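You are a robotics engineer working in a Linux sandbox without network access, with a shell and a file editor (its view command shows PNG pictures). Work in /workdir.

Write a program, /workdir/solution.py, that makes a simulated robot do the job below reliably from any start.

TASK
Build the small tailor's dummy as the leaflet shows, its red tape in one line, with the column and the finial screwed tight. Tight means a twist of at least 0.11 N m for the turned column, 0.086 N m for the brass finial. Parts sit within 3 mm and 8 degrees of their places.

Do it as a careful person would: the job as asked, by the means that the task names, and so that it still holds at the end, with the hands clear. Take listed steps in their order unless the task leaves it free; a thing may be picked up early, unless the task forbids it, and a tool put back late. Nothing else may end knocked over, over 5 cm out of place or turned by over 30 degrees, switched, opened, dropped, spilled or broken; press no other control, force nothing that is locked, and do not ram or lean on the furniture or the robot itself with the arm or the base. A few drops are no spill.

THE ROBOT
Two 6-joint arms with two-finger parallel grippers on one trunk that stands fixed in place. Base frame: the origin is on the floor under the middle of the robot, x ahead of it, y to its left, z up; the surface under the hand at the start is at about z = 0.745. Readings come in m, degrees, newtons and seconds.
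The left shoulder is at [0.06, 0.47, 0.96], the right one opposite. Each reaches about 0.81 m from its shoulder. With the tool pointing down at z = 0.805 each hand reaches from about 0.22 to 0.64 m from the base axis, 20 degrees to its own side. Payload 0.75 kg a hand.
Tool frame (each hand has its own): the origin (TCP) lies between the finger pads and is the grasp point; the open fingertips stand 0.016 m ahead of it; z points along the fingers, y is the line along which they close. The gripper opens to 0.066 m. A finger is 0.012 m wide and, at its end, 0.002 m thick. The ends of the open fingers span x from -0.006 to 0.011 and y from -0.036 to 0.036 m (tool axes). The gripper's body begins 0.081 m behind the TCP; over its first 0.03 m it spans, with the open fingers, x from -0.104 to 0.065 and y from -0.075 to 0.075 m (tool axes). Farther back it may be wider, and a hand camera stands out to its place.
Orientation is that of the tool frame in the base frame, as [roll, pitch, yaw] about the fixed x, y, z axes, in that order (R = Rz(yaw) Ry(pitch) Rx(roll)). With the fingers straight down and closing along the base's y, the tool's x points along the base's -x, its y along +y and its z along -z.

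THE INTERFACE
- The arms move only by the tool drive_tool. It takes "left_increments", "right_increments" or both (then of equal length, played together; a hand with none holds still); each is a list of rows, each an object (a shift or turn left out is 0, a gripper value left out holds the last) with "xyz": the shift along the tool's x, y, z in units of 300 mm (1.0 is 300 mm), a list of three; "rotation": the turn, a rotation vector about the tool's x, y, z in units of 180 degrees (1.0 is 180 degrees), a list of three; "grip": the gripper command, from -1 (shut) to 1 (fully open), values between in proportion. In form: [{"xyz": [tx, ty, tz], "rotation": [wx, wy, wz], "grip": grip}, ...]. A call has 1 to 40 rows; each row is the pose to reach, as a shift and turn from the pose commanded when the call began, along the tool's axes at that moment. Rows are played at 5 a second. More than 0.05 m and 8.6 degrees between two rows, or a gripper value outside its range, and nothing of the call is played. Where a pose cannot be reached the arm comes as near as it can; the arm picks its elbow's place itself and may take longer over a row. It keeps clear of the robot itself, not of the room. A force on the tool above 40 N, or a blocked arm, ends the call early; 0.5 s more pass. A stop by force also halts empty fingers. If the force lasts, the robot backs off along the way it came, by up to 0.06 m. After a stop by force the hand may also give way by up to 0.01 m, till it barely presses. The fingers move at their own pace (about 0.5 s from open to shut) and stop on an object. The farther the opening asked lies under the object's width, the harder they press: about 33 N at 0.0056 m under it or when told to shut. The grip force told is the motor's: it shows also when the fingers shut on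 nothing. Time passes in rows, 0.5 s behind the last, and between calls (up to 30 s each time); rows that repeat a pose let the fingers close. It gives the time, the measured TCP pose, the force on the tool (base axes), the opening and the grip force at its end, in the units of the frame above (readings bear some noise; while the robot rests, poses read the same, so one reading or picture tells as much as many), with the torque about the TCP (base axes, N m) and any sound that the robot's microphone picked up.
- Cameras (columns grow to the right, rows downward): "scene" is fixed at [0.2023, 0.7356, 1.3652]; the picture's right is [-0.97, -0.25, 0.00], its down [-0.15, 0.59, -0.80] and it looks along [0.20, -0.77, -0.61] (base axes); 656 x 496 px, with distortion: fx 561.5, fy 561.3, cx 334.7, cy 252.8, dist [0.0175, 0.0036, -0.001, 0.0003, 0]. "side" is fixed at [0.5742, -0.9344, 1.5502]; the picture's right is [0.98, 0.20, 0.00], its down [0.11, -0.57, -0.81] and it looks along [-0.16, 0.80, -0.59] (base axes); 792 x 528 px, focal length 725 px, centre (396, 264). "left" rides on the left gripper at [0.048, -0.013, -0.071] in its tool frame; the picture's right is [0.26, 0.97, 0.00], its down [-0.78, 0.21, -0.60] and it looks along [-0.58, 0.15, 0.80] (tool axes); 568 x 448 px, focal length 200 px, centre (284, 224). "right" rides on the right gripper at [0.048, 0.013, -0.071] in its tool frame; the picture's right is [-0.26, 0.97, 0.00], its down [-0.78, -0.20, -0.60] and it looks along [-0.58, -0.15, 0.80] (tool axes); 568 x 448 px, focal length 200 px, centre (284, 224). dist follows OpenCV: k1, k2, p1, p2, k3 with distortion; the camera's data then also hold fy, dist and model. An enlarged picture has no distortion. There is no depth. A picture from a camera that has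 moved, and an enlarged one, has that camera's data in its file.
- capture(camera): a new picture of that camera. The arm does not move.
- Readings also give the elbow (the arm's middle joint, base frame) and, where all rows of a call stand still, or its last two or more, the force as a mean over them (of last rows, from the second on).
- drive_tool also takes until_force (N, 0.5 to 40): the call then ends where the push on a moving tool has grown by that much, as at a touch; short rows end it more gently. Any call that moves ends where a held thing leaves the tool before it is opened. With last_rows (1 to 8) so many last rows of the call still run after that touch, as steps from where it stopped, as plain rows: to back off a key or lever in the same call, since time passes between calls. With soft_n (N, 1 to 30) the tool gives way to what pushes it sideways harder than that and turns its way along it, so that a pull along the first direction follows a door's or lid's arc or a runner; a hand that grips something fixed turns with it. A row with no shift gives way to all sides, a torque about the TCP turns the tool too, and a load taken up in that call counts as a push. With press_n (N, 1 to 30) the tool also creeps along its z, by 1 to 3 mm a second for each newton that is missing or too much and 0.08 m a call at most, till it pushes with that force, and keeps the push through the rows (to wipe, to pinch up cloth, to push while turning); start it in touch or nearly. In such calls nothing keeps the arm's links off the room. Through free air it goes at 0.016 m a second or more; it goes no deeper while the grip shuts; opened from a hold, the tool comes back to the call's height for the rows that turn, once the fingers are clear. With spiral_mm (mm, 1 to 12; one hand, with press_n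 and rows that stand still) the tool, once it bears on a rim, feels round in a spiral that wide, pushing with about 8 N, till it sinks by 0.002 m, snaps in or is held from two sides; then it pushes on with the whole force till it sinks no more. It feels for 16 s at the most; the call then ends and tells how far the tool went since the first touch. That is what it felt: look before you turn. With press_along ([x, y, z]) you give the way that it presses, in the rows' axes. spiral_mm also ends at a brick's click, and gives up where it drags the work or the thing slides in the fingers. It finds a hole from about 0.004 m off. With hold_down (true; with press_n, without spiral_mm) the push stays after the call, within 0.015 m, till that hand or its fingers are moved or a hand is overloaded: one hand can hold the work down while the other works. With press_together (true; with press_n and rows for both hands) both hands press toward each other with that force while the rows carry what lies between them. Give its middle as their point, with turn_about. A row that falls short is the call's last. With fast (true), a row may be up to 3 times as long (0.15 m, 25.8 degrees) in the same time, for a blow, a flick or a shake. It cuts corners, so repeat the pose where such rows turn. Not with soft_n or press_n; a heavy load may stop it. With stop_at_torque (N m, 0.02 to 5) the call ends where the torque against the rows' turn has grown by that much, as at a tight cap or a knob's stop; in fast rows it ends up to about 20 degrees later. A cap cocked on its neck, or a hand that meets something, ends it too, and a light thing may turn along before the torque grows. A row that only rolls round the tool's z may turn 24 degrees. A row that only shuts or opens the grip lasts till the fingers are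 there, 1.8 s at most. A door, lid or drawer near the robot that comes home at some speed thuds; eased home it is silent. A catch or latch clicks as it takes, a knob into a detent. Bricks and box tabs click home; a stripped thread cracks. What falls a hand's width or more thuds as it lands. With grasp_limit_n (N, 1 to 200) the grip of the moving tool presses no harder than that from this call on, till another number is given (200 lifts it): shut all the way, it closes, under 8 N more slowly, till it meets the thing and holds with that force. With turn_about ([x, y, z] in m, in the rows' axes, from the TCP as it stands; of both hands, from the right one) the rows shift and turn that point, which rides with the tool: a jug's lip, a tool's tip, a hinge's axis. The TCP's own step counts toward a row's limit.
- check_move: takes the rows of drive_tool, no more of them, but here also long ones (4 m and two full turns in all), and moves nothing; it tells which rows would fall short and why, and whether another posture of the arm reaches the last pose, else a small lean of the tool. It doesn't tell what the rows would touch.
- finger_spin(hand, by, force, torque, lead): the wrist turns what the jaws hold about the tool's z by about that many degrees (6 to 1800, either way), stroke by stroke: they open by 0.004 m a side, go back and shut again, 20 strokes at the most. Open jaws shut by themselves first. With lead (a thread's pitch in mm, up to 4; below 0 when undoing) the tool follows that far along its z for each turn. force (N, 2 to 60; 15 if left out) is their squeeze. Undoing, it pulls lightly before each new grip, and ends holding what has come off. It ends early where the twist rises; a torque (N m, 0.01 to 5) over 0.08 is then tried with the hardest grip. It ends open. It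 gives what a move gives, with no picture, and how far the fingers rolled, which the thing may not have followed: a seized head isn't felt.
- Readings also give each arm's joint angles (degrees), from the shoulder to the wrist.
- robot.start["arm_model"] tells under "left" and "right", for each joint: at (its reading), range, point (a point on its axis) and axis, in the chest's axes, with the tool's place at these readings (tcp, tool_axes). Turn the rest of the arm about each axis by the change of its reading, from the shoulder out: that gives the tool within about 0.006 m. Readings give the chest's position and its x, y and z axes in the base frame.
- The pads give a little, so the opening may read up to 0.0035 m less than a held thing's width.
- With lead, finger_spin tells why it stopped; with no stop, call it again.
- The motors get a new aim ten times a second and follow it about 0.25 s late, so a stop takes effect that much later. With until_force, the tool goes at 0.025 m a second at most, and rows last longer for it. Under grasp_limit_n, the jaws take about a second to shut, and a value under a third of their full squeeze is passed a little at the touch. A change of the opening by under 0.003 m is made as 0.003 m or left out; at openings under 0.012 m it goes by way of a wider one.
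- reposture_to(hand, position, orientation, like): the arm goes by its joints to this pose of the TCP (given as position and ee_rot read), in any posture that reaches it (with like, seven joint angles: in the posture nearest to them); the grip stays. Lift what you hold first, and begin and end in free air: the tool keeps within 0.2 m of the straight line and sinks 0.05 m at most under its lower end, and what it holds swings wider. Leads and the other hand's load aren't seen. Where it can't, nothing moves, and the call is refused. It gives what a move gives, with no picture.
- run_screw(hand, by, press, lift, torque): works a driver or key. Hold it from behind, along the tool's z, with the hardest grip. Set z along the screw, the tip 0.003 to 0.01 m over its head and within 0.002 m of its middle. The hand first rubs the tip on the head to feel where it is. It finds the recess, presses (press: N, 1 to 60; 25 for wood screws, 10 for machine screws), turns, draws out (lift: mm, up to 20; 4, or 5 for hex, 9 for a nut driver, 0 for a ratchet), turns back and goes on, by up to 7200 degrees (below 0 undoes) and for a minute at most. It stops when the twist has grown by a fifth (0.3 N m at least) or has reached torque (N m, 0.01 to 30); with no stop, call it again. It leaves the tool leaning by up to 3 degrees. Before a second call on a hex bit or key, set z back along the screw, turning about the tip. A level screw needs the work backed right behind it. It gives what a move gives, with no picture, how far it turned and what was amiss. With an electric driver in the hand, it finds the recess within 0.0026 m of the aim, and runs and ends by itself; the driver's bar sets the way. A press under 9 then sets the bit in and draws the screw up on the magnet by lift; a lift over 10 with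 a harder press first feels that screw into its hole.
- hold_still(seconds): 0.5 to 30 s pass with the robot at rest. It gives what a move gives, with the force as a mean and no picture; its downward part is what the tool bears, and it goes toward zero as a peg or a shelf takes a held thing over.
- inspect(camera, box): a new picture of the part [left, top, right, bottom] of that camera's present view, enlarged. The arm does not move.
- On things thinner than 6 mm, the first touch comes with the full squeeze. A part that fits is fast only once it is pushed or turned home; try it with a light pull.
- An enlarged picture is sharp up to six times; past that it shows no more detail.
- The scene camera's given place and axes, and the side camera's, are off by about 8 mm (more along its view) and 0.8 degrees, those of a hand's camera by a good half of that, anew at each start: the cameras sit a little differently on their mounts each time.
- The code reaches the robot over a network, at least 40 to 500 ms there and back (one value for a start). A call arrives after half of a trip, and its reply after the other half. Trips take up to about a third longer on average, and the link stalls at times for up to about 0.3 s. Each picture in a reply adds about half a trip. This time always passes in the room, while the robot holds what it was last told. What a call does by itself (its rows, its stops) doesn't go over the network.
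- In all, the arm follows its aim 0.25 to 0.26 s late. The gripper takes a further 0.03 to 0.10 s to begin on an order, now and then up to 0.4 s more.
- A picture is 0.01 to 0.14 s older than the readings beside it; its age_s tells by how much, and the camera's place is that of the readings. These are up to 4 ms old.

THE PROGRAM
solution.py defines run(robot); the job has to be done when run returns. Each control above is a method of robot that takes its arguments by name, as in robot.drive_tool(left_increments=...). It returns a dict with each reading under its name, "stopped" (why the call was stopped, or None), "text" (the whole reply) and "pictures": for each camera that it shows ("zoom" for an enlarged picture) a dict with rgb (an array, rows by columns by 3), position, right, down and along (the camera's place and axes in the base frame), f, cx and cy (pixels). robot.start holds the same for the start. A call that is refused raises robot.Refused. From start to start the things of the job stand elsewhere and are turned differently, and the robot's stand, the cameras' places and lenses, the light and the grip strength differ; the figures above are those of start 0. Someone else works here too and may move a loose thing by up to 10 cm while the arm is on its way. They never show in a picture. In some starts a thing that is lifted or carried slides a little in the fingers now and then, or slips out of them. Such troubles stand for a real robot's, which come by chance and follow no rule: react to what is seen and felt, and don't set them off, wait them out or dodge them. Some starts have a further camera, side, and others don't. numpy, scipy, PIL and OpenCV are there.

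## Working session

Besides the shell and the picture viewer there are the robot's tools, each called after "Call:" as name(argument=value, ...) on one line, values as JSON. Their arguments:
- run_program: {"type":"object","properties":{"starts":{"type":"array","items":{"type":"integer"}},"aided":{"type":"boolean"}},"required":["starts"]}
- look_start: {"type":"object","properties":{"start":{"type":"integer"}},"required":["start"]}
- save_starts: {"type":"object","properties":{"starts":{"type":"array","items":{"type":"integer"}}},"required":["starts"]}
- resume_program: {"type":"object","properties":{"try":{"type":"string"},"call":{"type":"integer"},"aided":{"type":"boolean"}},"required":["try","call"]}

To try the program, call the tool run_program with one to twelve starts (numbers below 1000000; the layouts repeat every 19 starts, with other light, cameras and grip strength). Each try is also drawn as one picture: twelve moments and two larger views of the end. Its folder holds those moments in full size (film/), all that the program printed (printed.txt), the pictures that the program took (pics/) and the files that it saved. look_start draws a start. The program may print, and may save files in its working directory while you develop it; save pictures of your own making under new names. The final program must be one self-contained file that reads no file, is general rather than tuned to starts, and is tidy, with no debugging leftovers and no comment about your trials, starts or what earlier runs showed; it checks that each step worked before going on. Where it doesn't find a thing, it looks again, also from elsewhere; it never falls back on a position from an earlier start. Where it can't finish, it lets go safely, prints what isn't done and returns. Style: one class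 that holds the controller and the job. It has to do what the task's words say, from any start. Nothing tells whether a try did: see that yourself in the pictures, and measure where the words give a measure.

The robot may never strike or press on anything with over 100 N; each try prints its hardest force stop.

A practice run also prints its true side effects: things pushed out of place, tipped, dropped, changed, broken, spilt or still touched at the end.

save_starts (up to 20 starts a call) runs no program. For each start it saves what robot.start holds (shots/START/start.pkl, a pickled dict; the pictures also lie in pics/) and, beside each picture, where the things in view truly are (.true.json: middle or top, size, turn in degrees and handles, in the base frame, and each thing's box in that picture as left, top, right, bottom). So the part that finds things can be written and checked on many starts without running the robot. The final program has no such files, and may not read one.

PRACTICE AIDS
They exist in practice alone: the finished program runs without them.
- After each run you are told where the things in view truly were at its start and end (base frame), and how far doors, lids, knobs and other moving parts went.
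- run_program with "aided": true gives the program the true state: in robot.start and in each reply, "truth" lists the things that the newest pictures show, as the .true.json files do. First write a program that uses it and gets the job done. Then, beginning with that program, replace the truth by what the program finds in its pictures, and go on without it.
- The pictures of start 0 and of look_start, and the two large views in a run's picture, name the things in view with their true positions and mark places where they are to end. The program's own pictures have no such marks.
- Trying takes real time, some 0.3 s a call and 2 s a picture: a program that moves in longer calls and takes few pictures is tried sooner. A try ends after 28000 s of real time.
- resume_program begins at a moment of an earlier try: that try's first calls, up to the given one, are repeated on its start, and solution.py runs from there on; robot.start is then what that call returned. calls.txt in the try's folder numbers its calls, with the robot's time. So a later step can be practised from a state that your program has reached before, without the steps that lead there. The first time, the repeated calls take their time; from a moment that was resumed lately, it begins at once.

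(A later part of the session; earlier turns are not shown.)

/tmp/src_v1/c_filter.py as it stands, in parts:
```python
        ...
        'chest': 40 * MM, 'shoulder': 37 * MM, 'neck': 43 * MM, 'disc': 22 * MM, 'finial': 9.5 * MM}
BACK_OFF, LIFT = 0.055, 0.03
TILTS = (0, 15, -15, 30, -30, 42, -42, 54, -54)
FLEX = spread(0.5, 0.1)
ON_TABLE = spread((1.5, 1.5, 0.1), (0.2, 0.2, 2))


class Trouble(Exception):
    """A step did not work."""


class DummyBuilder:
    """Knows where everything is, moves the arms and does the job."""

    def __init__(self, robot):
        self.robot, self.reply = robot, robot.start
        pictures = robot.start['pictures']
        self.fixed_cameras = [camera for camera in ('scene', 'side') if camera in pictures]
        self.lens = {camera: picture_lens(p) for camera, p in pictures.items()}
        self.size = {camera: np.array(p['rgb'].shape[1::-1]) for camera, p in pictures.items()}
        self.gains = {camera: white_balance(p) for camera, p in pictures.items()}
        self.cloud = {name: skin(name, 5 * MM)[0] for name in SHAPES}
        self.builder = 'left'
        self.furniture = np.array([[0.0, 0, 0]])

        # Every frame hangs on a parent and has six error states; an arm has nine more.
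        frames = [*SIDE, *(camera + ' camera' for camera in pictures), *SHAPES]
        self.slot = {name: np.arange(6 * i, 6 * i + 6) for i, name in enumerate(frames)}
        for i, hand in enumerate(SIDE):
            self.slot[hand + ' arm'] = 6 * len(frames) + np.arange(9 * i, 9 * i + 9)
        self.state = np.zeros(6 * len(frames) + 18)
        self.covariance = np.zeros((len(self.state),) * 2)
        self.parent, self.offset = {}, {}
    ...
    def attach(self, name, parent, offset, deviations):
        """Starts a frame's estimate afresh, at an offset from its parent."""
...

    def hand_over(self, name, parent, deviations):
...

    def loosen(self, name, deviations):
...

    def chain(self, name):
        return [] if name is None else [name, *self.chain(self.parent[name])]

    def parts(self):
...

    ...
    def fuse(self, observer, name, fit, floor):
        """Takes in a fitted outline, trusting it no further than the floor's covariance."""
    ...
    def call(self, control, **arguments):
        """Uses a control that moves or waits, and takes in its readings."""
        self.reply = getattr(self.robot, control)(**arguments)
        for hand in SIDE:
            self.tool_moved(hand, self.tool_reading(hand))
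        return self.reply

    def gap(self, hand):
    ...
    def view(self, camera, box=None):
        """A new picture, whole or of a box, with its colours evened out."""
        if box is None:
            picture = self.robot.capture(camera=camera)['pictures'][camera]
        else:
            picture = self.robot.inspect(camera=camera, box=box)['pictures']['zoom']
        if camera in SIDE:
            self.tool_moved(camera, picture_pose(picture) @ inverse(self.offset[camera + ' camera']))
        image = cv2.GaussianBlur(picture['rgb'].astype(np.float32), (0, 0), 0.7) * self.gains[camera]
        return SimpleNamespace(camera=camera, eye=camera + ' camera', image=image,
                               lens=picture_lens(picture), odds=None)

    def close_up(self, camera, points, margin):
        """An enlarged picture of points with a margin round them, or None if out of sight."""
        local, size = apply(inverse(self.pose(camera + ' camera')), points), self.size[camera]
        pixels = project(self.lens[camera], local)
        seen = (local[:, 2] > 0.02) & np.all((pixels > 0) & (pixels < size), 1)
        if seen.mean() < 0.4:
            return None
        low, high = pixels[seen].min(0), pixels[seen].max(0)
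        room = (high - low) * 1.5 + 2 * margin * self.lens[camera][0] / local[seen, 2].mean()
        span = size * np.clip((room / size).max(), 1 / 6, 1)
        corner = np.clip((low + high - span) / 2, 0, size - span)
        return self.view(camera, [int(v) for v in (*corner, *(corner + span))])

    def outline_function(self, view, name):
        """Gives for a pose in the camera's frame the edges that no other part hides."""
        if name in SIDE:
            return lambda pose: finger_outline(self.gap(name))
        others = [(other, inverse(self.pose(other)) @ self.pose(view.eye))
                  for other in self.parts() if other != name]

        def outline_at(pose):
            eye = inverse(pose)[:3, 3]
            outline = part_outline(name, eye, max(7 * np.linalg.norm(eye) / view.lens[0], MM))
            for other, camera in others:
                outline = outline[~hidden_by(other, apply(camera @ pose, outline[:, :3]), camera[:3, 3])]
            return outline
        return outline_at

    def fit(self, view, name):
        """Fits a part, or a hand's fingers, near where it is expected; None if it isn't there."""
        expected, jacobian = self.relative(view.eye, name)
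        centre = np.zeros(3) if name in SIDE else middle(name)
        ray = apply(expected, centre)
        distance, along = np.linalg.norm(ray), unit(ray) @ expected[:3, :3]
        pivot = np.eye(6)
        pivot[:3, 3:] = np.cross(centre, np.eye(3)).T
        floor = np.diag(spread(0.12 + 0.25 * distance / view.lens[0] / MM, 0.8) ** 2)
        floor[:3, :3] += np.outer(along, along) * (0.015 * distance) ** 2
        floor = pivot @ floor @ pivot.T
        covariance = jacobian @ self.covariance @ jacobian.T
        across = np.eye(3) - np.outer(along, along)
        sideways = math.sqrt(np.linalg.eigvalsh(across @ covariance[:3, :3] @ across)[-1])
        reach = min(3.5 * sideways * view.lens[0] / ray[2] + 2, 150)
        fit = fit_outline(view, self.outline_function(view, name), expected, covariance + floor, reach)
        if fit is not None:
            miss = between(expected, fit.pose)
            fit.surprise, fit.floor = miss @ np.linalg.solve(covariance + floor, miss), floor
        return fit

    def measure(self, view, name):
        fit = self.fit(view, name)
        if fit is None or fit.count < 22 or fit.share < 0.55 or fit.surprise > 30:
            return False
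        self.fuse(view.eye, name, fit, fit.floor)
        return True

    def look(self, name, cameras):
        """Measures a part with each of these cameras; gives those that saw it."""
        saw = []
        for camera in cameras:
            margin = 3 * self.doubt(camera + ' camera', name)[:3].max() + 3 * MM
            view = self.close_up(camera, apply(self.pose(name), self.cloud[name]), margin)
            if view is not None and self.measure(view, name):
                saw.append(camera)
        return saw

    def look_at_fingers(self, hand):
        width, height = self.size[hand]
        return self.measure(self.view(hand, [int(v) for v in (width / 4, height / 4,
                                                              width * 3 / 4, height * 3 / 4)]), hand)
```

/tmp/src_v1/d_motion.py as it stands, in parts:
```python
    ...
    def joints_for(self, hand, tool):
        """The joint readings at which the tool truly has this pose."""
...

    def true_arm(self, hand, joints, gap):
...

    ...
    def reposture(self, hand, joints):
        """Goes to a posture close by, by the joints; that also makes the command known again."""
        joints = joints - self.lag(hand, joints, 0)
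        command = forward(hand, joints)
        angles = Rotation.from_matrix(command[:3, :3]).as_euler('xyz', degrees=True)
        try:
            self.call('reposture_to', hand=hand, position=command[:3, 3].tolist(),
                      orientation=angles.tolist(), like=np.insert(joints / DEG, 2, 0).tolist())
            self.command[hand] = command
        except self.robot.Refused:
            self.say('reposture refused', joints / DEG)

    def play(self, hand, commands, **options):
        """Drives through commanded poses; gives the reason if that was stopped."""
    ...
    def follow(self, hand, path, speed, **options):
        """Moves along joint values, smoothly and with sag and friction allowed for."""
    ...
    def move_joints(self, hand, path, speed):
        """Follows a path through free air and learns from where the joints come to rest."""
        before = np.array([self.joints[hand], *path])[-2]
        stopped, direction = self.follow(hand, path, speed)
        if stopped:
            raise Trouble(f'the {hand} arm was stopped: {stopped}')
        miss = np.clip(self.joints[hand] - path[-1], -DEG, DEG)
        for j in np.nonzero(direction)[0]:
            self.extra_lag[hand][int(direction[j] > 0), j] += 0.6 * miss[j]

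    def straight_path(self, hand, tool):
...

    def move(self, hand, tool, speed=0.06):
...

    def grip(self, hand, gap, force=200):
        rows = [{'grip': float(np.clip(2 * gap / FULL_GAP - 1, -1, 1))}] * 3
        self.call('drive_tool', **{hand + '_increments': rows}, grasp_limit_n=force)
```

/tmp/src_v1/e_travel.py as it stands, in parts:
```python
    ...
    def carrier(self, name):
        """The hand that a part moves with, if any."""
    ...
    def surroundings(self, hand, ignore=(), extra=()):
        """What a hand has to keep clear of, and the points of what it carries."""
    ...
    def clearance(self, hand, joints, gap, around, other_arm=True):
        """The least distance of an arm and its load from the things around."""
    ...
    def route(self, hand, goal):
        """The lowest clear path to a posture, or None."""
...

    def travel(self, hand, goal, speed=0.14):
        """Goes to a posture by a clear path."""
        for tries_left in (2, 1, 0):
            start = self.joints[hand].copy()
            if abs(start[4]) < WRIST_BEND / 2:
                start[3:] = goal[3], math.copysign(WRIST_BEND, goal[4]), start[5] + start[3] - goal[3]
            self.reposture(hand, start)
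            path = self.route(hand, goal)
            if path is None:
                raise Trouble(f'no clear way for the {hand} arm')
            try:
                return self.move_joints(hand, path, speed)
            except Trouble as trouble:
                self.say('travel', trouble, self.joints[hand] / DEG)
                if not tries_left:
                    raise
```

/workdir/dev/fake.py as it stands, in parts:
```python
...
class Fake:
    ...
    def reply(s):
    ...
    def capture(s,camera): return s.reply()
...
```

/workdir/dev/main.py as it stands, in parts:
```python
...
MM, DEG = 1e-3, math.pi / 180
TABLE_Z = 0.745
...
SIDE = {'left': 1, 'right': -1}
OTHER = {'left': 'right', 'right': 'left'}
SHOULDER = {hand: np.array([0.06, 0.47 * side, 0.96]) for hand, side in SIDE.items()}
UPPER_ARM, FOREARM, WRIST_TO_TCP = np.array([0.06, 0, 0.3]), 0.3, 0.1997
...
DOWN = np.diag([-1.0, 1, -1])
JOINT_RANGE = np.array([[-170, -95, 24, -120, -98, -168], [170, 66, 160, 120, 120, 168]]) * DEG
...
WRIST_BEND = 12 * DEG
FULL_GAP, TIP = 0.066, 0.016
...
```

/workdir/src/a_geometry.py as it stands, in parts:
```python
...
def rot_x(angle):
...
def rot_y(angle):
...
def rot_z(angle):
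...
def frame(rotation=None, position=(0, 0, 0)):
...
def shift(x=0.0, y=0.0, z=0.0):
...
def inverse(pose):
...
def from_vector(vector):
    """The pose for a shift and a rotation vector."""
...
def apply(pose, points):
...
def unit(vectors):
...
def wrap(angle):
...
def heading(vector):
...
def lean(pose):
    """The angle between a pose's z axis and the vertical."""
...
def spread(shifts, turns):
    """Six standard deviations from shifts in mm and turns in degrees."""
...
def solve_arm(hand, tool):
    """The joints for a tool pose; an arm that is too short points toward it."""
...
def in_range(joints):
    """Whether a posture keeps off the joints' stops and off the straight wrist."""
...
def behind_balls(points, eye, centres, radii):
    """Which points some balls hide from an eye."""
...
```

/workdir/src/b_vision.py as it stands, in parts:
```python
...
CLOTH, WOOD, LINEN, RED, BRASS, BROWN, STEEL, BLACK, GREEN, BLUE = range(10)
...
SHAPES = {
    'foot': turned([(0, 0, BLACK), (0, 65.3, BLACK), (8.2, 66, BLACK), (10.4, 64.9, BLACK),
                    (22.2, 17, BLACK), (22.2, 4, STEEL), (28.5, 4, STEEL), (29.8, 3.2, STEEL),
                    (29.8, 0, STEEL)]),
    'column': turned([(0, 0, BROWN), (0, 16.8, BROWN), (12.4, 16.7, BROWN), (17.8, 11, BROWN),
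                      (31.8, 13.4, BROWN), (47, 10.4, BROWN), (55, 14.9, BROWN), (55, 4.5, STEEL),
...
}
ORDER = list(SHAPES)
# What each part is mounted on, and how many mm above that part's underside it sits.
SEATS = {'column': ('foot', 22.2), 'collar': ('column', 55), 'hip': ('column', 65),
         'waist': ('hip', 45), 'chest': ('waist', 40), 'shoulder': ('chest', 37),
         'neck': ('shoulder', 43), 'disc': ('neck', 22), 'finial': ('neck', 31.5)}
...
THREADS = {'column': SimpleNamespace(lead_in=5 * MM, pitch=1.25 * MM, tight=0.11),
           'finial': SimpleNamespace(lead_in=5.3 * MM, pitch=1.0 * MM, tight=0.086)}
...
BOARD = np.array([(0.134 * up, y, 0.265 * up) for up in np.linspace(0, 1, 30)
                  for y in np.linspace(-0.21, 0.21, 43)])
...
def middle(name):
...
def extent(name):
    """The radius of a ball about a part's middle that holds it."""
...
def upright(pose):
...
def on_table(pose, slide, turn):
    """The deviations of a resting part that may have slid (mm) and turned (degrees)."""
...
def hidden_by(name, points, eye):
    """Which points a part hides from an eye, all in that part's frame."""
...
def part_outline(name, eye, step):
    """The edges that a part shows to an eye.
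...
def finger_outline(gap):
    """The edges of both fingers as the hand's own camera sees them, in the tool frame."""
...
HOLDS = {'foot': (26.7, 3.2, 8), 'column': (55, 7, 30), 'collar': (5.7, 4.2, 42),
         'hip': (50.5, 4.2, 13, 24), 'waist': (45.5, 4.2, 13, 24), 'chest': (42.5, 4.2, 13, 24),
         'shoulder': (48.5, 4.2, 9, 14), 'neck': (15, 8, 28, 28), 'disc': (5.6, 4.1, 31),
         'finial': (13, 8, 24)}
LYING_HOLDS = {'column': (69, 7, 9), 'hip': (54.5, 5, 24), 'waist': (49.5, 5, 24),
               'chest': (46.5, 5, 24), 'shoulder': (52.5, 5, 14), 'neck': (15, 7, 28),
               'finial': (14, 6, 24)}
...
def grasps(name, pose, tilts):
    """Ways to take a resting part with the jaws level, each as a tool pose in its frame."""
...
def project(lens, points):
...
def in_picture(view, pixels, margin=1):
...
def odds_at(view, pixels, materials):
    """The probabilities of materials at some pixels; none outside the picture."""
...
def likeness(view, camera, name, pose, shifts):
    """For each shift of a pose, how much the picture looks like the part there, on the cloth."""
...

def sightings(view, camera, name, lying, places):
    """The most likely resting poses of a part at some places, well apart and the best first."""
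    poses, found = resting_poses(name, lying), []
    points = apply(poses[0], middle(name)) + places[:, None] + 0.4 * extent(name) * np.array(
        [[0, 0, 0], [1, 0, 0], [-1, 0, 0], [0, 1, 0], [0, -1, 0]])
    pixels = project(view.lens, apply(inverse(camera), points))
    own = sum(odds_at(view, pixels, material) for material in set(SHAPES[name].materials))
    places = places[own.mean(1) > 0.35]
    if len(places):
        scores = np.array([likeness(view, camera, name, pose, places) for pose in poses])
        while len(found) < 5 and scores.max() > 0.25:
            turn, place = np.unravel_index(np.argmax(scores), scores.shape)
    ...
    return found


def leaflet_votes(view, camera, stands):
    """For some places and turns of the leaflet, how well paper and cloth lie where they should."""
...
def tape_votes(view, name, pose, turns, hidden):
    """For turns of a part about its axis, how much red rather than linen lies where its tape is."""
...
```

```bash
cd /workdir; python3 - <<'EOF'
def sub(path, old, new, count=1):
    s=open(path).read()
    assert old in s, (path, old)
    open(path,'w').write(s.replace(old,new,count))
def cut(path, start, end, new):
    s=open(path).read()
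    i=s.index(start); j=s.index(end,i) if end else len(s)
    open(path,'w').write(s[:i]+new+s[j:])
B,C,D,E='src/b_vision.py','src/c_filter.py','src/d_motion.py','src/e_travel.py'
sub(B,'def sightings(view, camera, name, lying, places):','def sightings(view, camera, name, lying, places, hidden):')
sub(B,'''    points = apply(poses[0], middle(name)) + places[:, None] + 0.4 * extent(name) * np.array(
        [[0, 0, 0], [1, 0, 0], [-1, 0, 0], [0, 1, 0], [0, -1, 0]])
    pixels = project(view.lens, apply(inverse(camera), points))
    own = sum(odds_at(view, pixels, material) for material in set(SHAPES[name].materials))
    places = places[own.mean(1) > 0.35]
''','''    cross = 0.4 * extent(name) * np.array([[0, 0, 0], [1, 0, 0], [-1, 0, 0], [0, 1, 0], [0, -1, 0]])
    points = apply(inverse(camera), apply(poses[0], middle(name)) + places[:, None] + cross)
    pixels = project(view.lens, points)
    alike = sum(odds_at(view, pixels, kind) for kind in set(SHAPES[name].materials)).mean(1) > 0.35
    places = places[alike][~hidden(points[alike, 0])]
''')
cut(C,'ORDER = list','class Trouble','''BACK_OFF, LIFT = 0.055, 0.03
TILTS = (0, 15, -15, 30, -30, 42, -42, 54, -54)
FLEX = spread(0.5, 0.1)
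TABLE = np.mgrid[0.17:0.76:0.005, -0.5:0.75:0.005, 0:1].reshape(3, -1).T
# Where the hands' cameras are pointed in turn to see the whole table.
SURVEY = [('left', 0.42, 0.18), ('left', 0.55, 0.42), ('left', 0.3, 0.55),
          ('right', 0.36, 0.08), ('right', 0.55, -0.05), ('right', 0.36, -0.3)]
# Shifts (mm) and turns (degrees) with which a part that catches is offered again.
NUDGES = [(0, 0, 0), (0, 0, 0), (1.2, 0, 2), (-1.2, 0, -2), (0, 1.2, -2), (0, -1.2, 2)]
BUILDER, HELPER = 'left', 'right'


''')
sub(C,'''        self.builder = 'left'
        self.furniture = np.array([[0.0, 0, 0]])
''','''        self.leaflet = np.mgrid[0.55:0.56, -0.2:0.56:0.01, TABLE_Z:1.02:0.01].reshape(3, -1).T
        self.tape, self.built, self.site = {}, [], None
''')
sub(C,'''    def chain(self, name):''','''    def redefine(self, name, change):
        """Moves a frame within its body and keeps what is known about it."""
        slot, axes = self.slot[name], np.kron(np.eye(2), change[:3, :3].T)
        self.offset[name] = self.offset[name] @ from_vector(self.state[slot]) @ change
        self.state[slot] = 0
        self.covariance[slot] = axes @ self.covariance[slot]
        self.covariance[:, slot] = self.covariance[:, slot] @ axes.T

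    def forget(self, name):
        """Gives up a part's place, and those of the parts that were built on it."""
        lost = self.built[self.built.index(name):] if name in self.built else []
        self.built = [part for part in self.built if part not in lost]
        for part in [part for part in self.parts() if {name, *lost} & set(self.chain(part))]:
            del self.parent[part]

    def chain(self, name):''')
sub(C,'''        self.reply = getattr(self.robot, control)(**arguments)
''','''        try:
            self.reply = getattr(self.robot, control)(**arguments)
        except self.robot.Refused as refusal:
            raise Trouble(f'{control} was refused: {refusal}') from refusal
''')
sub(C,'''        if box is None:
            picture = self.robot.capture(camera=camera)['pictures'][camera]
        else:
            picture = self.robot.inspect(camera=camera, box=box)['pictures']['zoom']
''','''        box = (0, 0, *self.size[camera]) if box is None else box
        picture = self.robot.inspect(camera=camera, box=[int(v) for v in box])['pictures']['zoom']
''')
sub(C,'[int(v) for v in (*corner, *(corner + span))]','(*corner, *(corner + span))')
cut(C,'    def outline_function','    def fit(self','''    def hider(self, eye, name=None):
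        """A function that tells which points, in a camera's frame, arms or other parts hide."""
        camera = self.pose(eye)
        others = {other: inverse(self.pose(other)) @ camera for other in self.parts() if other != name}
        arms = [self.true_arm(hand, self.joints[hand], self.gap(hand)) for hand in SIDE]

        def hidden(points):
            mask = np.zeros(len(points), bool)
            for _, centres, radii in arms:
                mask |= behind_balls(apply(camera, points), camera[:3, 3], centres, 0.8 * radii)
            for other, pose in others.items():
                mask |= hidden_by(other, apply(pose, points), pose[:3, 3])
            return mask
        return hidden

    def outline_function(self, view, name):
        """Gives for a pose in the camera's frame the edges that should be in sight."""
        if name in SIDE:
            return lambda pose: finger_outline(self.gap(name))
        hidden = self.hider(view.eye, name)

        def outline_at(pose):
            eye = inverse(pose)[:3, 3]
            outline = part_outline(name, eye, max(7 * np.linalg.norm(eye) / view.lens[0], MM))
            outline = outline[(outline[:, 9] != RED) | self.tape_known(name)]
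            return outline[~hidden(apply(pose, outline[:, :3]))]
        return outline_at

''')
sub(C,'def fit(self, view, name):','def fit(self, view, name, within=None):')
sub(C,'''        reach = min(3.5 * sideways * view.lens[0] / ray[2] + 2, 150)
''','''        reach = min((within or 3.5 * sideways) * view.lens[0] / ray[2] + 2, 150)
''')
cut(C,'    def measure','    def look(self','''    def measure(self, view, name, within=None, share=0.55):
        fit = self.fit(view, name, within)
        if fit is None or fit.count < 22 or fit.share < share or fit.surprise > 30:
            return False
        self.fuse(view.eye, name, fit, fit.floor)
        if name in self.tape and self.read_tape(view, name, fit.pose):
            self.measure(view, name)
        return True

    def tape_known(self, name):
        if name not in self.tape:
            return True
        votes = self.tape[name]
        aside = abs(wrap(np.linspace(0, 2 * math.pi, len(votes), endpoint=False))) > 20 * DEG
        return votes[0] > votes[aside].max() + 3

    def read_tape(self, view, name, pose):
        """Adds what a picture shows of a part's tape; tells if its frame was turned to agree."""
        known, votes = self.tape_known(name), self.tape[name]
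        turns = np.linspace(0, 2 * math.pi, len(votes), endpoint=False)
        votes += tape_votes(view, name, pose, turns, self.hider(view.eye, name))
        nearness = np.exp(-(wrap(turns - turns[:, None]) / 0.15) ** 2)
        best = np.argmax(nearness @ votes)
        if votes[best] < votes[0] + 0.5 or known and nearness[0, best] > 0.01:
            return False
        centre = shift(y=SHAPES[name].rings[1:-1, 3].mean())
        self.redefine(name, centre @ frame(rot_z(turns[best])) @ inverse(centre))
        self.loosen(name, spread((0.5, 1, 0), (0, 0, 4)))
        self.tape[name] = np.roll(votes, -best)
        return False

''')
sub(C,'''        if name in self.tape and self.read_tape(view, name, fit.pose):
            self.measure(view, name)
''','''        if name in self.tape:
            self.read_tape(view, name, fit.pose)
''')
sub(C,'''tape; tells if its frame was turned to agree."""''','''tape, and turns its frame to agree."""''')
sub(C,'''> 0.01:
            return False''','''> 0.01:
            return''')
sub(C,'''        self.tape[name] = np.roll(votes, -best)
        return False
''','''        self.tape[name] = np.roll(votes, -best)
''')
cut(C,'    def look_at_fingers',None,'''    def look_at_fingers(self, hand):
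        size = self.size[hand]
        return self.measure(self.view(hand, (*size / 4, *size * 3 / 4)), hand)

''')
sub(D,'''        except self.robot.Refused:
            self.say('reposture refused', joints / DEG)
''','''        except Trouble:
            if self.command[hand] is None:
                raise
''')
sub(D,'''        before = np.array([self.joints[hand], *path])[-2]
''','')
sub(D,'''    def grip(self, hand, gap, force=200):
''','''    def creep(self, hand, tool, speed=0.012):
        """Moves toward a pose that something may keep the tool from reaching."""
        stopped, _ = self.follow(hand, self.straight_path(hand, tool), speed)
        if stopped:
            raise Trouble(f'the {hand} arm was stopped: {stopped}')

    def settle(self, hand, tool, tolerance=0.7 * MM):
        """Brings the tool to a pose that is close by, as exactly as the joints allow."""
        for _ in range(6):
            if np.linalg.norm((self.pose(hand) - tool)[:3, 3] * [1, 1, 0.7]) < tolerance:
                return
            self.move(hand, tool, 0.03)

    def grip(self, hand, gap, force=200):
''')
sub(E,'self.furniture','self.leaflet')
cut(E,'    def travel',None,'''    def travel(self, hand, goal):
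        """Goes to a posture by a clear path."""
        if not in_range(goal):
            raise Trouble(f'the {hand} arm cannot reach where it should')
        start = self.joints[hand].copy()
        if abs(start[4]) < WRIST_BEND / 2:
            start[3:] = goal[3], math.copysign(WRIST_BEND, goal[4]), start[5] + start[3] - goal[3]
        self.reposture(hand, start)
        path = self.route(hand, goal)
        if path is None:
            raise Trouble(f'no clear way for the {hand} arm')
        self.move_joints(hand, path, 0.14)

    def go(self, hand, tool):
        self.travel(hand, self.joints_for(hand, tool))

    def park(self, hand):
        goal = solve_arm(hand, frame(DOWN, SHOULDER[hand] + [0.27, 0.02 * SIDE[hand], 0.02]))
        if abs(goal - self.joints[hand]).max() > 0.1:
            self.travel(hand, goal)

    def watch(self, hand, points, distance=0.22, slope=36 * DEG, way=None):
        """Points a hand's camera at some points, if possible along a heading; tells if it could."""
        points, around = np.array(points), self.surroundings(hand)
        target = points.mean(0)
        turns = np.linspace(-1.6, 1.6, 9) if way is None else np.linspace(-0.8, 0.8, 5)
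        way = heading(target - SHOULDER[hand]) if way is None else way
        options = itertools.product(turns, (0, 0.25, 0.5), (0, 0.25), (0.15, 0.55, 0.9))
        for turn, farther, steeper, aside in sorted(options, key=lambda o: np.abs(o) @ [1, 1.5, 2, 0.6]):
            sight = rot_z(way + turn) @ rot_y(slope + steeper)
            eye = target - sight[:, 0] * distance * (1 + farther)
            axes = sight @ rot_y(-math.pi / 2) @ DOWN @ rot_x(0.14 * SIDE[hand]) @ rot_y(aside)
            tool = frame(axes, eye - axes @ self.offset[hand + ' camera'][:3, 3])
            joints = self.joints_for(hand, tool)
            if (in_range(joints) and apply(tool, [0, 0, -WRIST_TO_TCP])[0] > 0
                    and not behind_balls(points, eye, *around.other).any()
                    and self.clearance(hand, joints, FULL_GAP, around) > 0.03
                    and self.route(hand, joints) is not None):
                self.travel(hand, joints)
                self.grip(hand, FULL_GAP)
                return True
        return False

''')
EOF
cat > src/e_tsearch.py <<'EOF'
    # ---- finding the parts

    def missing(self):
        return [name for name in SHAPES if name not in self.parent]

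    def loose_parts(self):
        return [name for name in self.parts() if name not in self.built and not self.carrier(name)]

    def find(self, view, name, lying):
        """Searches a whole picture for a part on the table; a close look has to confirm it."""
        places = TABLE
        for other in self.parts():
            if self.parent[other] is None:
                centre = apply(self.pose(other), middle(other))
                apart = np.linalg.norm(places[:, :2] - centre[:2], axis=1)
                places = places[apart > SHAPES[other].rings[:, 2].max() + 5 * MM]
        for pose in sightings(view, self.pose(view.eye), name, lying, places, self.hider(view.eye)):
            self.attach(name, None, pose, on_table(pose, 25, 8))
            if SHAPES[name].taped:
                self.tape[name] = np.zeros(72 if SHAPES[name].tenon is None else 2)
            close = self.close_up(view.camera, apply(pose, self.cloud[name]), 8 * MM)
            if close is not None and self.measure(close, name, 6 * MM, share=0.65):
                self.look(name, [camera for camera in self.fixed_cameras if camera != view.camera])
                return
            self.forget(name)

    def search(self, cameras, fallen=False):
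        """Looks for the missing parts; only the column lies, unless parts may have fallen."""
        for camera in cameras:
            view = self.view(camera) if self.missing() else None
            for unusual in {False, fallen}:
                for name in sorted(self.missing(), key=extent, reverse=True):
                    lying = (name == 'column') != unusual
                    if name in LYING_HOLDS or not lying:
                        self.find(view, name, lying)

    def survey(self):
        """Gauges the hands and their cameras, and finds the parts and the leaflet."""
        stands = np.array([frame(rot_z(turn), (x, y, TABLE_Z)) for x, y, turn in itertools.product(
            np.arange(0.5, 0.72, 0.005), np.arange(-0.1, 0.45, 0.01), np.arange(-0.3, 0.31, 0.04))])
        votes = np.zeros(len(stands))
        for hand in SIDE:
            self.reposture(hand, self.joints[hand])
            for gap in (0.02, FULL_GAP):
                self.grip(hand, gap)
                self.look_at_fingers(hand)
        self.search(self.fixed_cameras)
        for hand, x, y in SURVEY:
            self.park(OTHER[hand])
            self.watch(hand, [(x, y, TABLE_Z)], 0.32, 60 * DEG)
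            nearest = sorted(self.parts(), key=lambda name: math.dist(self.pose(name)[:2, 3], (x, y)))
            for name in nearest[:4]:
                self.look(name, [hand])
            self.search([hand, *self.fixed_cameras])
            for camera in (hand, 'scene'):
                view = self.view(camera)
                votes += leaflet_votes(view, self.pose(view.eye), stands)
        self.leaflet = apply(stands[np.argmax(votes)], BOARD)

    def keep_track(self):
        """Checks that the loose parts are where they were, and finds those that are not."""
        view = self.view('scene')
        camera = self.pose(view.eye)
        for name in self.loose_parts():
            points = apply(inverse(camera) @ self.pose(name), self.cloud[name][::5])
            in_sight = in_picture(view, project(view.lens, points)) & ~self.hider(view.eye, name)(points)
            if (in_sight.mean() > 0.9 and likeness(view, camera, name, self.pose(name), TABLE[:1] * 0) < 0.2
                    and not self.look(name, self.fixed_cameras)):
                self.forget(name)
        self.search([*self.fixed_cameras, *SIDE], fallen=True)

    def hunt(self, name):
        """Goes round the table with the hands' cameras until a part is found."""
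        for (distance, slope), (hand, x, y) in itertools.product([(0.32, 60), (0.26, 42)], SURVEY):
            if name in self.parts():
                return
            self.park(OTHER[hand])
            self.watch(hand, [(x, y, TABLE_Z)], distance, slope * DEG)
            self.search([hand, *self.fixed_cameras], fallen=True)
        if name in self.missing():
            raise Trouble(f'the {name} is nowhere to be seen')

    def look_for_tape(self, name):
        """Looks at a part from more sides until it is clear where its tape is."""
        start = heading(self.pose(name)[:, 1])
        turns = (0, 2.1, -2.1, 1, -1, math.pi) if SHAPES[name].tenon is None else (0, math.pi)
        for turn, hand in itertools.product(turns, SIDE):
            if self.tape_known(name):
                return
            self.park(OTHER[hand])
            if self.watch(hand, [apply(self.pose(name), middle(name))], 0.2, way=start + turn):
                self.look(name, [hand, *self.fixed_cameras])

EOF
cat > src/f_plan.py <<'EOF'
    # ---- planning

    def ease(self, hand, tool, gap, around):
        """How well a hand can go straight in to a pose: None if not at all, else up to 1."""
        postures = []
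        for pose in (tool, tool @ shift(z=-BACK_OFF), shift(z=LIFT) @ tool):
            postures.append(self.joints_for(hand, pose))
            if not in_range(postures[-1]):
                return None
        postures = np.array(postures)
        room = min(self.clearance(hand, joints, gap, around, other_arm=False) for joints in postures)
        slack = np.minimum(postures - JOINT_RANGE[0], JOINT_RANGE[1] - postures).min()
        bend = abs(postures[:, 4]).min() - WRIST_BEND
        if room < 3 * MM or min(slack, bend) < 0.03 or np.ptp(postures, axis=0).max() > 0.6:
            return None
        return min(room / 0.02, slack / 0.25, bend / 0.2, 1) - 0.08 * abs(postures[0, [3, 5]]).sum()

    def good_grasps(self, name, around, hands=SIDE, tilts=TILTS):
        """The grasps of a part that these hands can make, the best first."""
        pose, good = self.pose(name), []
        for hand in hands:
            for grasp in grasps(name, pose, tilts):
                ease = self.ease(hand, pose @ grasp.tool, grasp.opening, around)
                if ease is not None:
                    crosswise = grasp.width > HOLDS[name][2] * MM + MM
                    grasp.hand, grasp.rating = hand, ease - abs(grasp.tilt) / 50 - 0.3 * crosswise
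                    good.append(grasp)
        return sorted(good, key=lambda grasp: -grasp.rating)

    def seat(self, name):
        """Where a part belongs; the dummy faces the robot, one shoulder toward the helping arm."""
        if name == 'foot':
            return frame(position=[*self.site, TABLE_Z])
        base, height = SEATS[name]
        below = self.pose(base) if base in self.built else self.seat(base)
        yaw = heading(below[:, 0] if SHAPES[base].taped else SHOULDER[HELPER] - below[:3, 3])
        return frame(rot_z(yaw), apply(below, [0, 0, height * MM]))

    def in_its_turn(self, name):
        """The surroundings as they will be when a part's turn has come."""
        before = ORDER[:ORDER.index(name)]
        dummy = [apply(self.seat(part), self.cloud[part]) for part in before]
        return self.surroundings(BUILDER, ignore=[*before, name], extra=dummy)

    def set_downs(self, hand, name, tool, place, standing=True):
        """Poses for a held part at a place, with the hand coming from its own side."""
        pose = np.eye(4)
        if not standing:
            pose = shift(*-apply(self.pose(name), middle(name))[:2], -TABLE_Z) @ self.pose(name)
        axes = (pose @ tool)[:3, :3]
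        if axes[2, 2] > -0.45:
            return []
        pointing = -pose[:3, 2] if not standing else axes[:, 2] if axes[2, 2] > -0.98 else -axes[:, 0]
        outward = heading(place - SHOULDER[hand]) - heading(pointing)
        return [frame(rot_z(outward + turn), place) @ pose
                for turn in (0, 0.45, -0.45, 0.9, -0.9, 1.5, -1.5, 2.2, -2.2)]

    def plan_fit(self, name):
        """A grasp with which a hand can take a part to its seat, and its turn there; or None."""
        if not upright(self.pose(name)) or not self.tape_known(name):
            return None
        around, seat, plans = self.in_its_turn(name), self.seat(name), []
        choice = ([BUILDER], [0]) if name in THREADS else (SIDE, TILTS[:-2])
        for grasp in self.good_grasps(name, around, *choice):
            if plans and grasp.rating < max(plan[0] for plan in plans) - 1:
                break
            poses = [seat] if SHAPES[name].taped else self.set_downs(grasp.hand, name, grasp.tool, seat[:3, 3])
            for pose in poses:
                ease = self.ease(grasp.hand, pose @ grasp.tool, grasp.opening, around)
                if ease is not None:
                    plans.append((grasp.rating + ease, grasp, inverse(seat) @ pose))
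        return max(plans, key=lambda plan: plan[0])[1:] if plans else None

    def is_handy(self, name, pose, around):
        """Whether the building hand can take a part from straight above."""
        return any((self.ease(BUILDER, pose @ grasp.tool, grasp.opening, around) or 0) > 0.1
                   for grasp in grasps(name, pose, [0]))

    def lane_distance(self, points, site):
        """How far points are from the foot on its way to a site."""
        start = self.pose('foot')[:2, 3]
        lane = np.linspace(start, site, 30)
        return cKDTree(lane).query(points[:, :2])[0] - SHAPES['foot'].radius

    def in_the_lane(self, site):
        return [name for name in self.loose_parts() if name != 'foot' and self.lane_distance(
            apply(self.pose(name), self.cloud[name][::3]), site).min() < 0.012]

    def free_spots(self, name, radius):
        """Places on the table with room for a part, the roomiest and handiest first."""
        spots = np.mgrid[0.25:0.53:0.02, -0.3:0.61:0.02, TABLE_Z:1].reshape(3, -1).T
        around = self.surroundings(BUILDER, ignore=[name]).tree.data
        room = cKDTree(around[around[:, 2] < TABLE_Z + 0.11, :2]).query(spots[:, :2])[0]
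        room = np.minimum(room, self.lane_distance(spots, self.site)) - radius
        reach = np.linalg.norm((spots - SHOULDER[BUILDER])[:, :2], axis=1)
        cost = (np.maximum(abs(reach - 0.41) - 0.09, 0) + 2 * np.maximum(0.04 - room, 0)
                + 0.15 * np.linalg.norm(spots - self.pose(name)[:3, 3], axis=1))
        return [spots[i] for i in np.argsort(cost) if room[i] > 0.016 and reach[i] > 0.27]

    def plan_relay(self, name):
        """A grasp and a place that make a part handy, or else bring it nearer or turn it; or None."""
        pose, options = self.pose(name), {}
        around, later = self.surroundings(BUILDER, ignore=[name]), self.in_its_turn(name)
        for grasp in self.good_grasps(name, around):
            options.setdefault((grasp.hand, *np.round(grasp.tool[2, [0, 2]], 1)), grasp)
        reach = math.dist(pose[:2, 3], SHOULDER[BUILDER][:2]) if upright(pose) else math.inf
        for aim in ('handy', 'nearer', 'elsewhere'):
            standing = aim != 'elsewhere' or upright(pose)
            for spot in self.free_spots(name, SHAPES[name].radius if standing else extent(name)):
                if aim == 'handy' and not self.is_handy(name, shift(*spot), later):
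                    continue
                if aim == 'nearer' and math.dist(spot[:2], SHOULDER[BUILDER][:2]) > reach - 0.05:
                    continue
                for grasp in options.values():
                    for place in self.set_downs(grasp.hand, name, grasp.tool, spot, standing):
                        if ((self.ease(grasp.hand, place @ grasp.tool, grasp.opening, around) or 0) > 0.1
                                and (aim != 'handy' or self.is_handy(name, place, later))):
                            return grasp, place
        return None

    @staticmethod
    def suits(site, margin):
        """Whether the builder reaches over a dummy at this site, and the helper up to it."""
        return (site[0] > 0.25 + margin and math.dist(site, SHOULDER[BUILDER][:2]) < 0.47 - margin
                and math.dist(site, SHOULDER[HELPER][:2]) < 0.765 - margin)

    def choose_site(self):
        here = self.pose('foot')[:2, 3]
        if self.suits(here, 0):
            return here
        sites = [site for site in np.mgrid[0.2:0.5:0.01, 0:0.3:0.01].reshape(2, -1).T if self.suits(site, 0.02)]
        return min(sites, key=lambda site: math.dist(site, here) + 0.15 * len(self.in_the_lane(site)))

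    def plan_slide(self):
        """A grasp of the foot's stud and how far it can slide the foot toward its site; or None."""
        pose, around = self.pose('foot'), self.surroundings(BUILDER, ignore=['foot'])
        for share, grasp in itertools.product((1, 0.6, 0.3), self.good_grasps('foot', around)):
            way = (self.site - pose[:2, 3]) * share
            tools = [shift(*way * part) @ pose @ grasp.tool for part in np.linspace(0, 1, 5)]
            postures = [self.joints_for(grasp.hand, tool) for tool in tools]
            if np.ptp(postures, axis=0).max() < 1.2 and all(
                    self.ease(grasp.hand, tool, grasp.opening, around) is not None for tool in tools):
                return grasp, way
        return None

EOF
cat > src/g_handle.py <<'EOF'
    # ---- handling parts

    def tool_for(self, name, pose):
        """The tool pose that gives a held part this pose."""
        return pose @ inverse(self.pose(name)) @ self.pose(self.parent[name])

    def confirm(self, name, cameras):
        """Measures a resting part; one that is no longer there has to be found anew."""
        for slack in (1, 5):
            self.loosen(name, on_table(self.pose(name), slack, slack))
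            if self.look(name, cameras):
                return
        self.forget(name)
        raise Trouble(f'the {name} is not where it was')

    def check_hold(self, hand, name, cameras):
        """Measures a held part, which may have slid in the fingers."""
        for slack, witnesses in ((1, 2), (3, 1), (6, 1)):
            self.loosen(name, spread(slack, 2 * slack))
            if self.gap(hand) > 2 * MM and len(self.look(name, cameras)) >= witnesses:
                return
        raise Trouble(f'the {name} has slipped')

    def take_hold(self, name, grasp):
        hand = grasp.hand
        self.park(OTHER[hand])
        self.grip(hand, grasp.opening)
        self.go(hand, self.pose(name) @ grasp.tool @ shift(z=-BACK_OFF))
        self.confirm(name, [hand, *self.fixed_cameras])
        self.move(hand, self.pose(name) @ grasp.tool @ shift(z=-0.02))
        self.confirm(name, [hand, *self.fixed_cameras])
        self.settle(hand, self.pose(name) @ grasp.tool, MM)
        self.grip(hand, 0)
        if not -5 * MM < self.gap(hand) - grasp.width < 3 * MM:
            raise Trouble(f'the fingers did not close on the {name} as they should')
        self.hand_over(name, hand, spread(0.7, 1.5))

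    def pick(self, name, grasp):
        self.take_hold(name, grasp)
        self.move(grasp.hand, shift(z=LIFT) @ self.pose(grasp.hand), 0.04)
        self.check_hold(grasp.hand, name, [grasp.hand, *self.fixed_cameras])

    def let_go(self, hand):
        """Opens the fingers and draws them back."""
        self.grip(hand, self.gap(hand) + 0.018)
        self.move(hand, self.pose(hand) @ shift(z=-BACK_OFF))

    def put(self, hand, name, place):
        self.go(hand, self.tool_for(name, shift(z=LIFT) @ place))
        self.check_hold(hand, name, [hand, *self.fixed_cameras])
        self.move(hand, self.tool_for(name, shift(z=0.006) @ place))
        self.creep(hand, self.tool_for(name, shift(z=-0.001) @ place))
        self.attach(name, None, place, on_table(place, 1.5, 2))
        self.let_go(hand)
        self.confirm(name, [hand, *self.fixed_cameras])

    def relay(self, name):
        """Moves a part to a better place on the table; tells if there was a way."""
        plan = self.plan_relay(name)
        if plan is not None:
            grasp, place = plan
            self.pick(name, grasp)
            self.put(grasp.hand, name, place)
        return plan is not None

    def prepare(self, name):
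        """Gets a part to where it can be fitted from; gives the plan for that, or None."""
        for _ in range(5):
            self.hunt(name)
            self.look_for_tape(name)
            plan = self.plan_fit(name)
            if plan is not None or not self.relay(name):
                return plan
            self.keep_track()
        return None

    def place_foot(self):
        """Slides the foot, which is too heavy to lift, to where both arms can work on the dummy."""
        self.hunt('foot')
        self.site = self.choose_site()
        for _ in range(12):
            if self.suits(self.pose('foot')[:2, 3], 0):
                self.built = ['foot']
                return
            obstacles = self.in_the_lane(self.site)
            if obstacles:
                if not any(map(self.relay, obstacles)):
                    break
            else:
                plan = self.plan_slide()
                if plan is None:
                    break
                self.slide_foot(*plan)
            self.keep_track()
            self.hunt('foot')
        raise Trouble('the foot cannot be brought within reach of both arms')

    def slide_foot(self, grasp, way):
        hand = grasp.hand
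        self.take_hold('foot', grasp)
        self.creep(hand, shift(*way + 0.005 * unit(way), 0.003) @ self.pose(hand), 0.04)
        self.creep(hand, self.pose(hand))
        pose = frame(position=[*self.pose('foot')[:2, 3], TABLE_Z])
        self.attach('foot', None, pose, on_table(pose, 3, 1))
        self.let_go(hand)
        self.confirm('foot', [hand, *self.fixed_cameras])

EOF
cat > src/h_build.py <<'EOF'
    # ---- building

    def headroom(self, name):
        """How far above its seat a part clears the dummy's top."""
        return max(self.pose(part)[2, 3] + SHAPES[part].height for part in self.built) - self.seat(name)[2, 3]

    def misfit(self, name):
        """How far a part is beside and above its seat, how it leans and how its tape is turned."""
        pose = inverse(self.seat(name)) @ self.pose(name)
        return SimpleNamespace(aside=math.hypot(*pose[:2, 3]), above=pose[2, 3], lean=lean(pose),
                               turn=abs(heading(pose[:, 0])) * SHAPES[name].taped)

    def is_seated(self, name):
        misfit = self.misfit(name)
        return max(misfit.aside, misfit.above) < 2 * MM and max(misfit.lean, misfit.turn) < 5 * DEG

    def look_at_top(self, name, cameras):
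        """Measures the parts that a part is to sit on, which the work may have moved a little."""
        self.loosen('foot', on_table(self.pose('foot'), 0.7, 0))
        if 'hip' in self.built:
            self.loosen('hip', spread(0.1, (0.3, 0.3, 2)))
        tops = sorted({SEATS[name][0], self.built[-1]})
        for slack in (0, 4):
            self.loosen('foot', on_table(self.pose('foot'), slack, 0))
            if [camera for part in tops for camera in self.look(part, cameras)]:
                return
        raise Trouble(f'the {self.built[-1]} is not where it was')

    def insert(self, hand, name, turn):
        """Lowers a held part onto its seat, or onto the start of its thread."""
        others = [OTHER[hand], *self.fixed_cameras]
        clear, rest = self.headroom(name), THREADS[name].lead_in if name in THREADS else 0

        def over_seat(height, x=0, y=0, yaw=0):
            return self.tool_for(name, self.seat(name) @ frame(rot_z(yaw * DEG), (x * MM, y * MM, height)) @ turn)

        self.go(hand, over_seat(clear + 0.02))
        self.watch(OTHER[hand], [self.seat(name)[:3, 3], apply(self.pose(name), middle(name))])
        for nudge in NUDGES:
            self.look_at_top(name, [hand, *others])
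            self.check_hold(hand, name, [hand, *others])
            self.move(hand, over_seat(clear + 0.004, *nudge), 0.03)
            self.check_hold(hand, name, [hand, *others])
            self.settle(hand, over_seat(clear + 0.003, *nudge), 0.5 * MM)
            if clear - rest > 0.006:
                self.creep(hand, over_seat(clear - 0.006, *nudge))
            if clear - rest <= 0.006 or self.misfit(name).above < clear - 0.003:
                self.creep(hand, over_seat(rest - 0.003, *nudge))
                self.loosen(name, spread(0.7, 1.5))
                self.look(name, others)
                misfit = self.misfit(name)
                if misfit.above < rest + 1.5 * MM and misfit.aside < 1.5 * MM + (not rest) * 2 * MM:
                    return
            self.creep(hand, shift(z=clear + 0.008 - self.misfit(name).above) @ self.pose(hand), 0.03)
        raise Trouble(f'the {name} does not go on')

    def roll(self, hand, angle, sink):
        """Turns the tool clockwise about its own axis and lets it sink meanwhile."""
        count = math.ceil(abs(angle) / (8 * DEG))
        stopped = self.play(hand, [self.command[hand] @ frame(rot_z(angle * part), (0, 0, sink * part))
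                                   for part in np.linspace(0, 1, count + 1)[1:]])
        if stopped:
            raise Trouble(f'the {hand} wrist was stopped: {stopped}')

    def twist(self, hand, readings):
        """The torque against a clockwise turn of the tool, as a mean of fresh readings."""
        torques = [self.reply[hand + '_ft_torque']]
        torques += [self.call('hold_still', seconds=0.5)[hand + '_ft_torque'] for _ in range(readings - 1)]
        return -np.mean(torques, 0) @ self.offset[hand][:3, 2]

    def regrip(self, name):
        """Opens, winds the wrist back and takes the screwed part again."""
        self.grip(BUILDER, HOLDS[name][2] * MM + 0.016)
        for _ in range(2):
            tools = [self.pose(name) @ grasp.tool for grasp in grasps(name, self.pose(name), [0])]
            tool = min(tools, key=lambda tool: abs(self.joints_for(BUILDER, tool)[5] - 145 * DEG))
            if abs(self.joints_for(BUILDER, tool)[5] - self.joints[BUILDER][5]) > 1:
                self.move_joints(BUILDER, [self.joints_for(BUILDER, tool)], 0.11)
                self.loosen(name, spread(0.7, 0.2))
                self.look(name, [BUILDER, *self.fixed_cameras])
        self.settle(BUILDER, tool, 0.6 * MM)
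        self.grip(BUILDER, 0)
        if abs(self.gap(BUILDER) - HOLDS[name][2] * MM) > 3 * MM:
            self.forget(name)
            raise Trouble(f'the {name} has come off its thread')

    def steady(self):
        """Takes hold of the shoulder block, as the body would else turn with the finial."""
        def tool(short):
            pose = self.pose('shoulder')
            way = pose[:3, 0] * np.sign(pose[:3, 0] @ (pose[:3, 3] - SHOULDER[HELPER]))
            axes = rot_z(heading(way)) @ rot_y(-math.pi / 2) @ DOWN
            return frame(axes, apply(pose, [0, 0, 0.018])) @ shift(z=-0.005 - short)

        self.grip(HELPER, FULL_GAP)
        self.go(HELPER, tool(0.1))
        self.loosen('hip', spread(0.1, (0.3, 0.3, 3)))
        for short in (0.06, 0):
            for name in ('shoulder', 'chest'):
                self.look(name, [HELPER, *self.fixed_cameras])
            self.move(HELPER, tool(short), 0.04)
        self.settle(HELPER, tool(0))
        self.grip(HELPER, 0, force=15)
        if not 0.034 < self.gap(HELPER) < 0.056:
            raise Trouble('the helping hand has no hold of the body')
        self.loosen('hip', spread(0.2, (0.7, 0.7, 2)))

    def screw(self, name):
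        """Turns a part down, stroke by stroke, until the twist is well over what counts as tight."""
        thread, idle, turned = THREADS[name], [0.05], 0
        for stroke in range(14):
            step = 16 * DEG
            while self.joints[BUILDER][5] > -145 * DEG:
                self.roll(BUILDER, step, thread.pitch * step / (2 * math.pi))
                turned, twist = turned + step, self.twist(BUILDER, 1)
                rise = twist - np.median(idle)
                idle.append(twist)
                if rise > 0.04:
                    rise = self.twist(BUILDER, 4) - np.median(idle)
                if rise > 1.3 * thread.tight + 0.015:
                    return
                step = (4 if rise > 0.04 else 16) * DEG
            height = max(thread.lead_in - thread.pitch * turned / (2 * math.pi), 0)
            self.attach(name, SEATS[name][0], shift(z=SEATS[name][1] * MM + height), spread((0.2, 0.2, 0.5), 0.3))
            if name == 'finial' and stroke == 0:
                self.steady()
            self.regrip(name)
        raise Trouble(f'the {name} does not get tight')

    def add(self, name):
        """Fits the next part and checks that it sits right."""
        plan = self.prepare(name)
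        if plan is None:
            raise Trouble(f'no hand can fit the {name} from where it is')
        grasp, turn = plan
        hand, (base, height) = grasp.hand, SEATS[name]
        self.pick(name, grasp)
        self.insert(hand, name, turn)
        if name in THREADS:
            self.screw(name)
        if name == 'finial':
            self.roll(hand, -3.5 * DEG, 0)
        self.attach(name, base, shift(z=height * MM), spread(1.5, 2))
        self.let_go(hand)
        if name == 'finial':
            self.grip(HELPER, FULL_GAP)
            self.move(HELPER, self.pose(HELPER) @ shift(z=-0.1))
        cameras = [*SIDE, *self.fixed_cameras]
        self.look_at_top(name, cameras)
        if not self.look(name, cameras):
            self.forget(name)
            raise Trouble(f'the {name} did not stay on')
        if not self.is_seated(name):
            raise Trouble(f'the {name} does not sit right')
        yaw = heading((inverse(self.pose(base)) @ self.pose(name))[:, 0])
        self.attach(name, base, frame(rot_z(yaw), (0, 0, height * MM)), spread((0.35, 0.35, 0.2), (0.2, 0.2, 1)))
        self.built.append(name)

    def build(self):
        self.keep_track()
        if not self.built:
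            self.place_foot()
        if len(self.built) == 1:
            for name in ORDER[1:]:
                self.prepare(name)
        for name in ORDER[len(self.built):]:
            self.keep_track()
            self.add(name)

    def recover(self):
        """Sets down what the hands still hold and takes them out of the way."""
        for hand in SIDE:
            for name in [name for name in self.parts() if self.parent[name] == hand]:
                self.forget(name)
            self.let_go(hand)
            self.park(hand)

    def run(self):
        self.survey()
        for _ in range(8):
            try:
                self.build()
                break
            except Trouble as trouble:
                print(f'Trouble: {trouble}.')
                self.recover()
        for hand in SIDE:
            self.park(hand)
        left = ORDER[len(self.built):]
        print('Not fitted: ' + ', '.join(left) + '.' if left else 'The dummy is built.')


def run(robot):
    DummyBuilder(robot).run()
EOF
./build.sh
```

```text
(no output)
```

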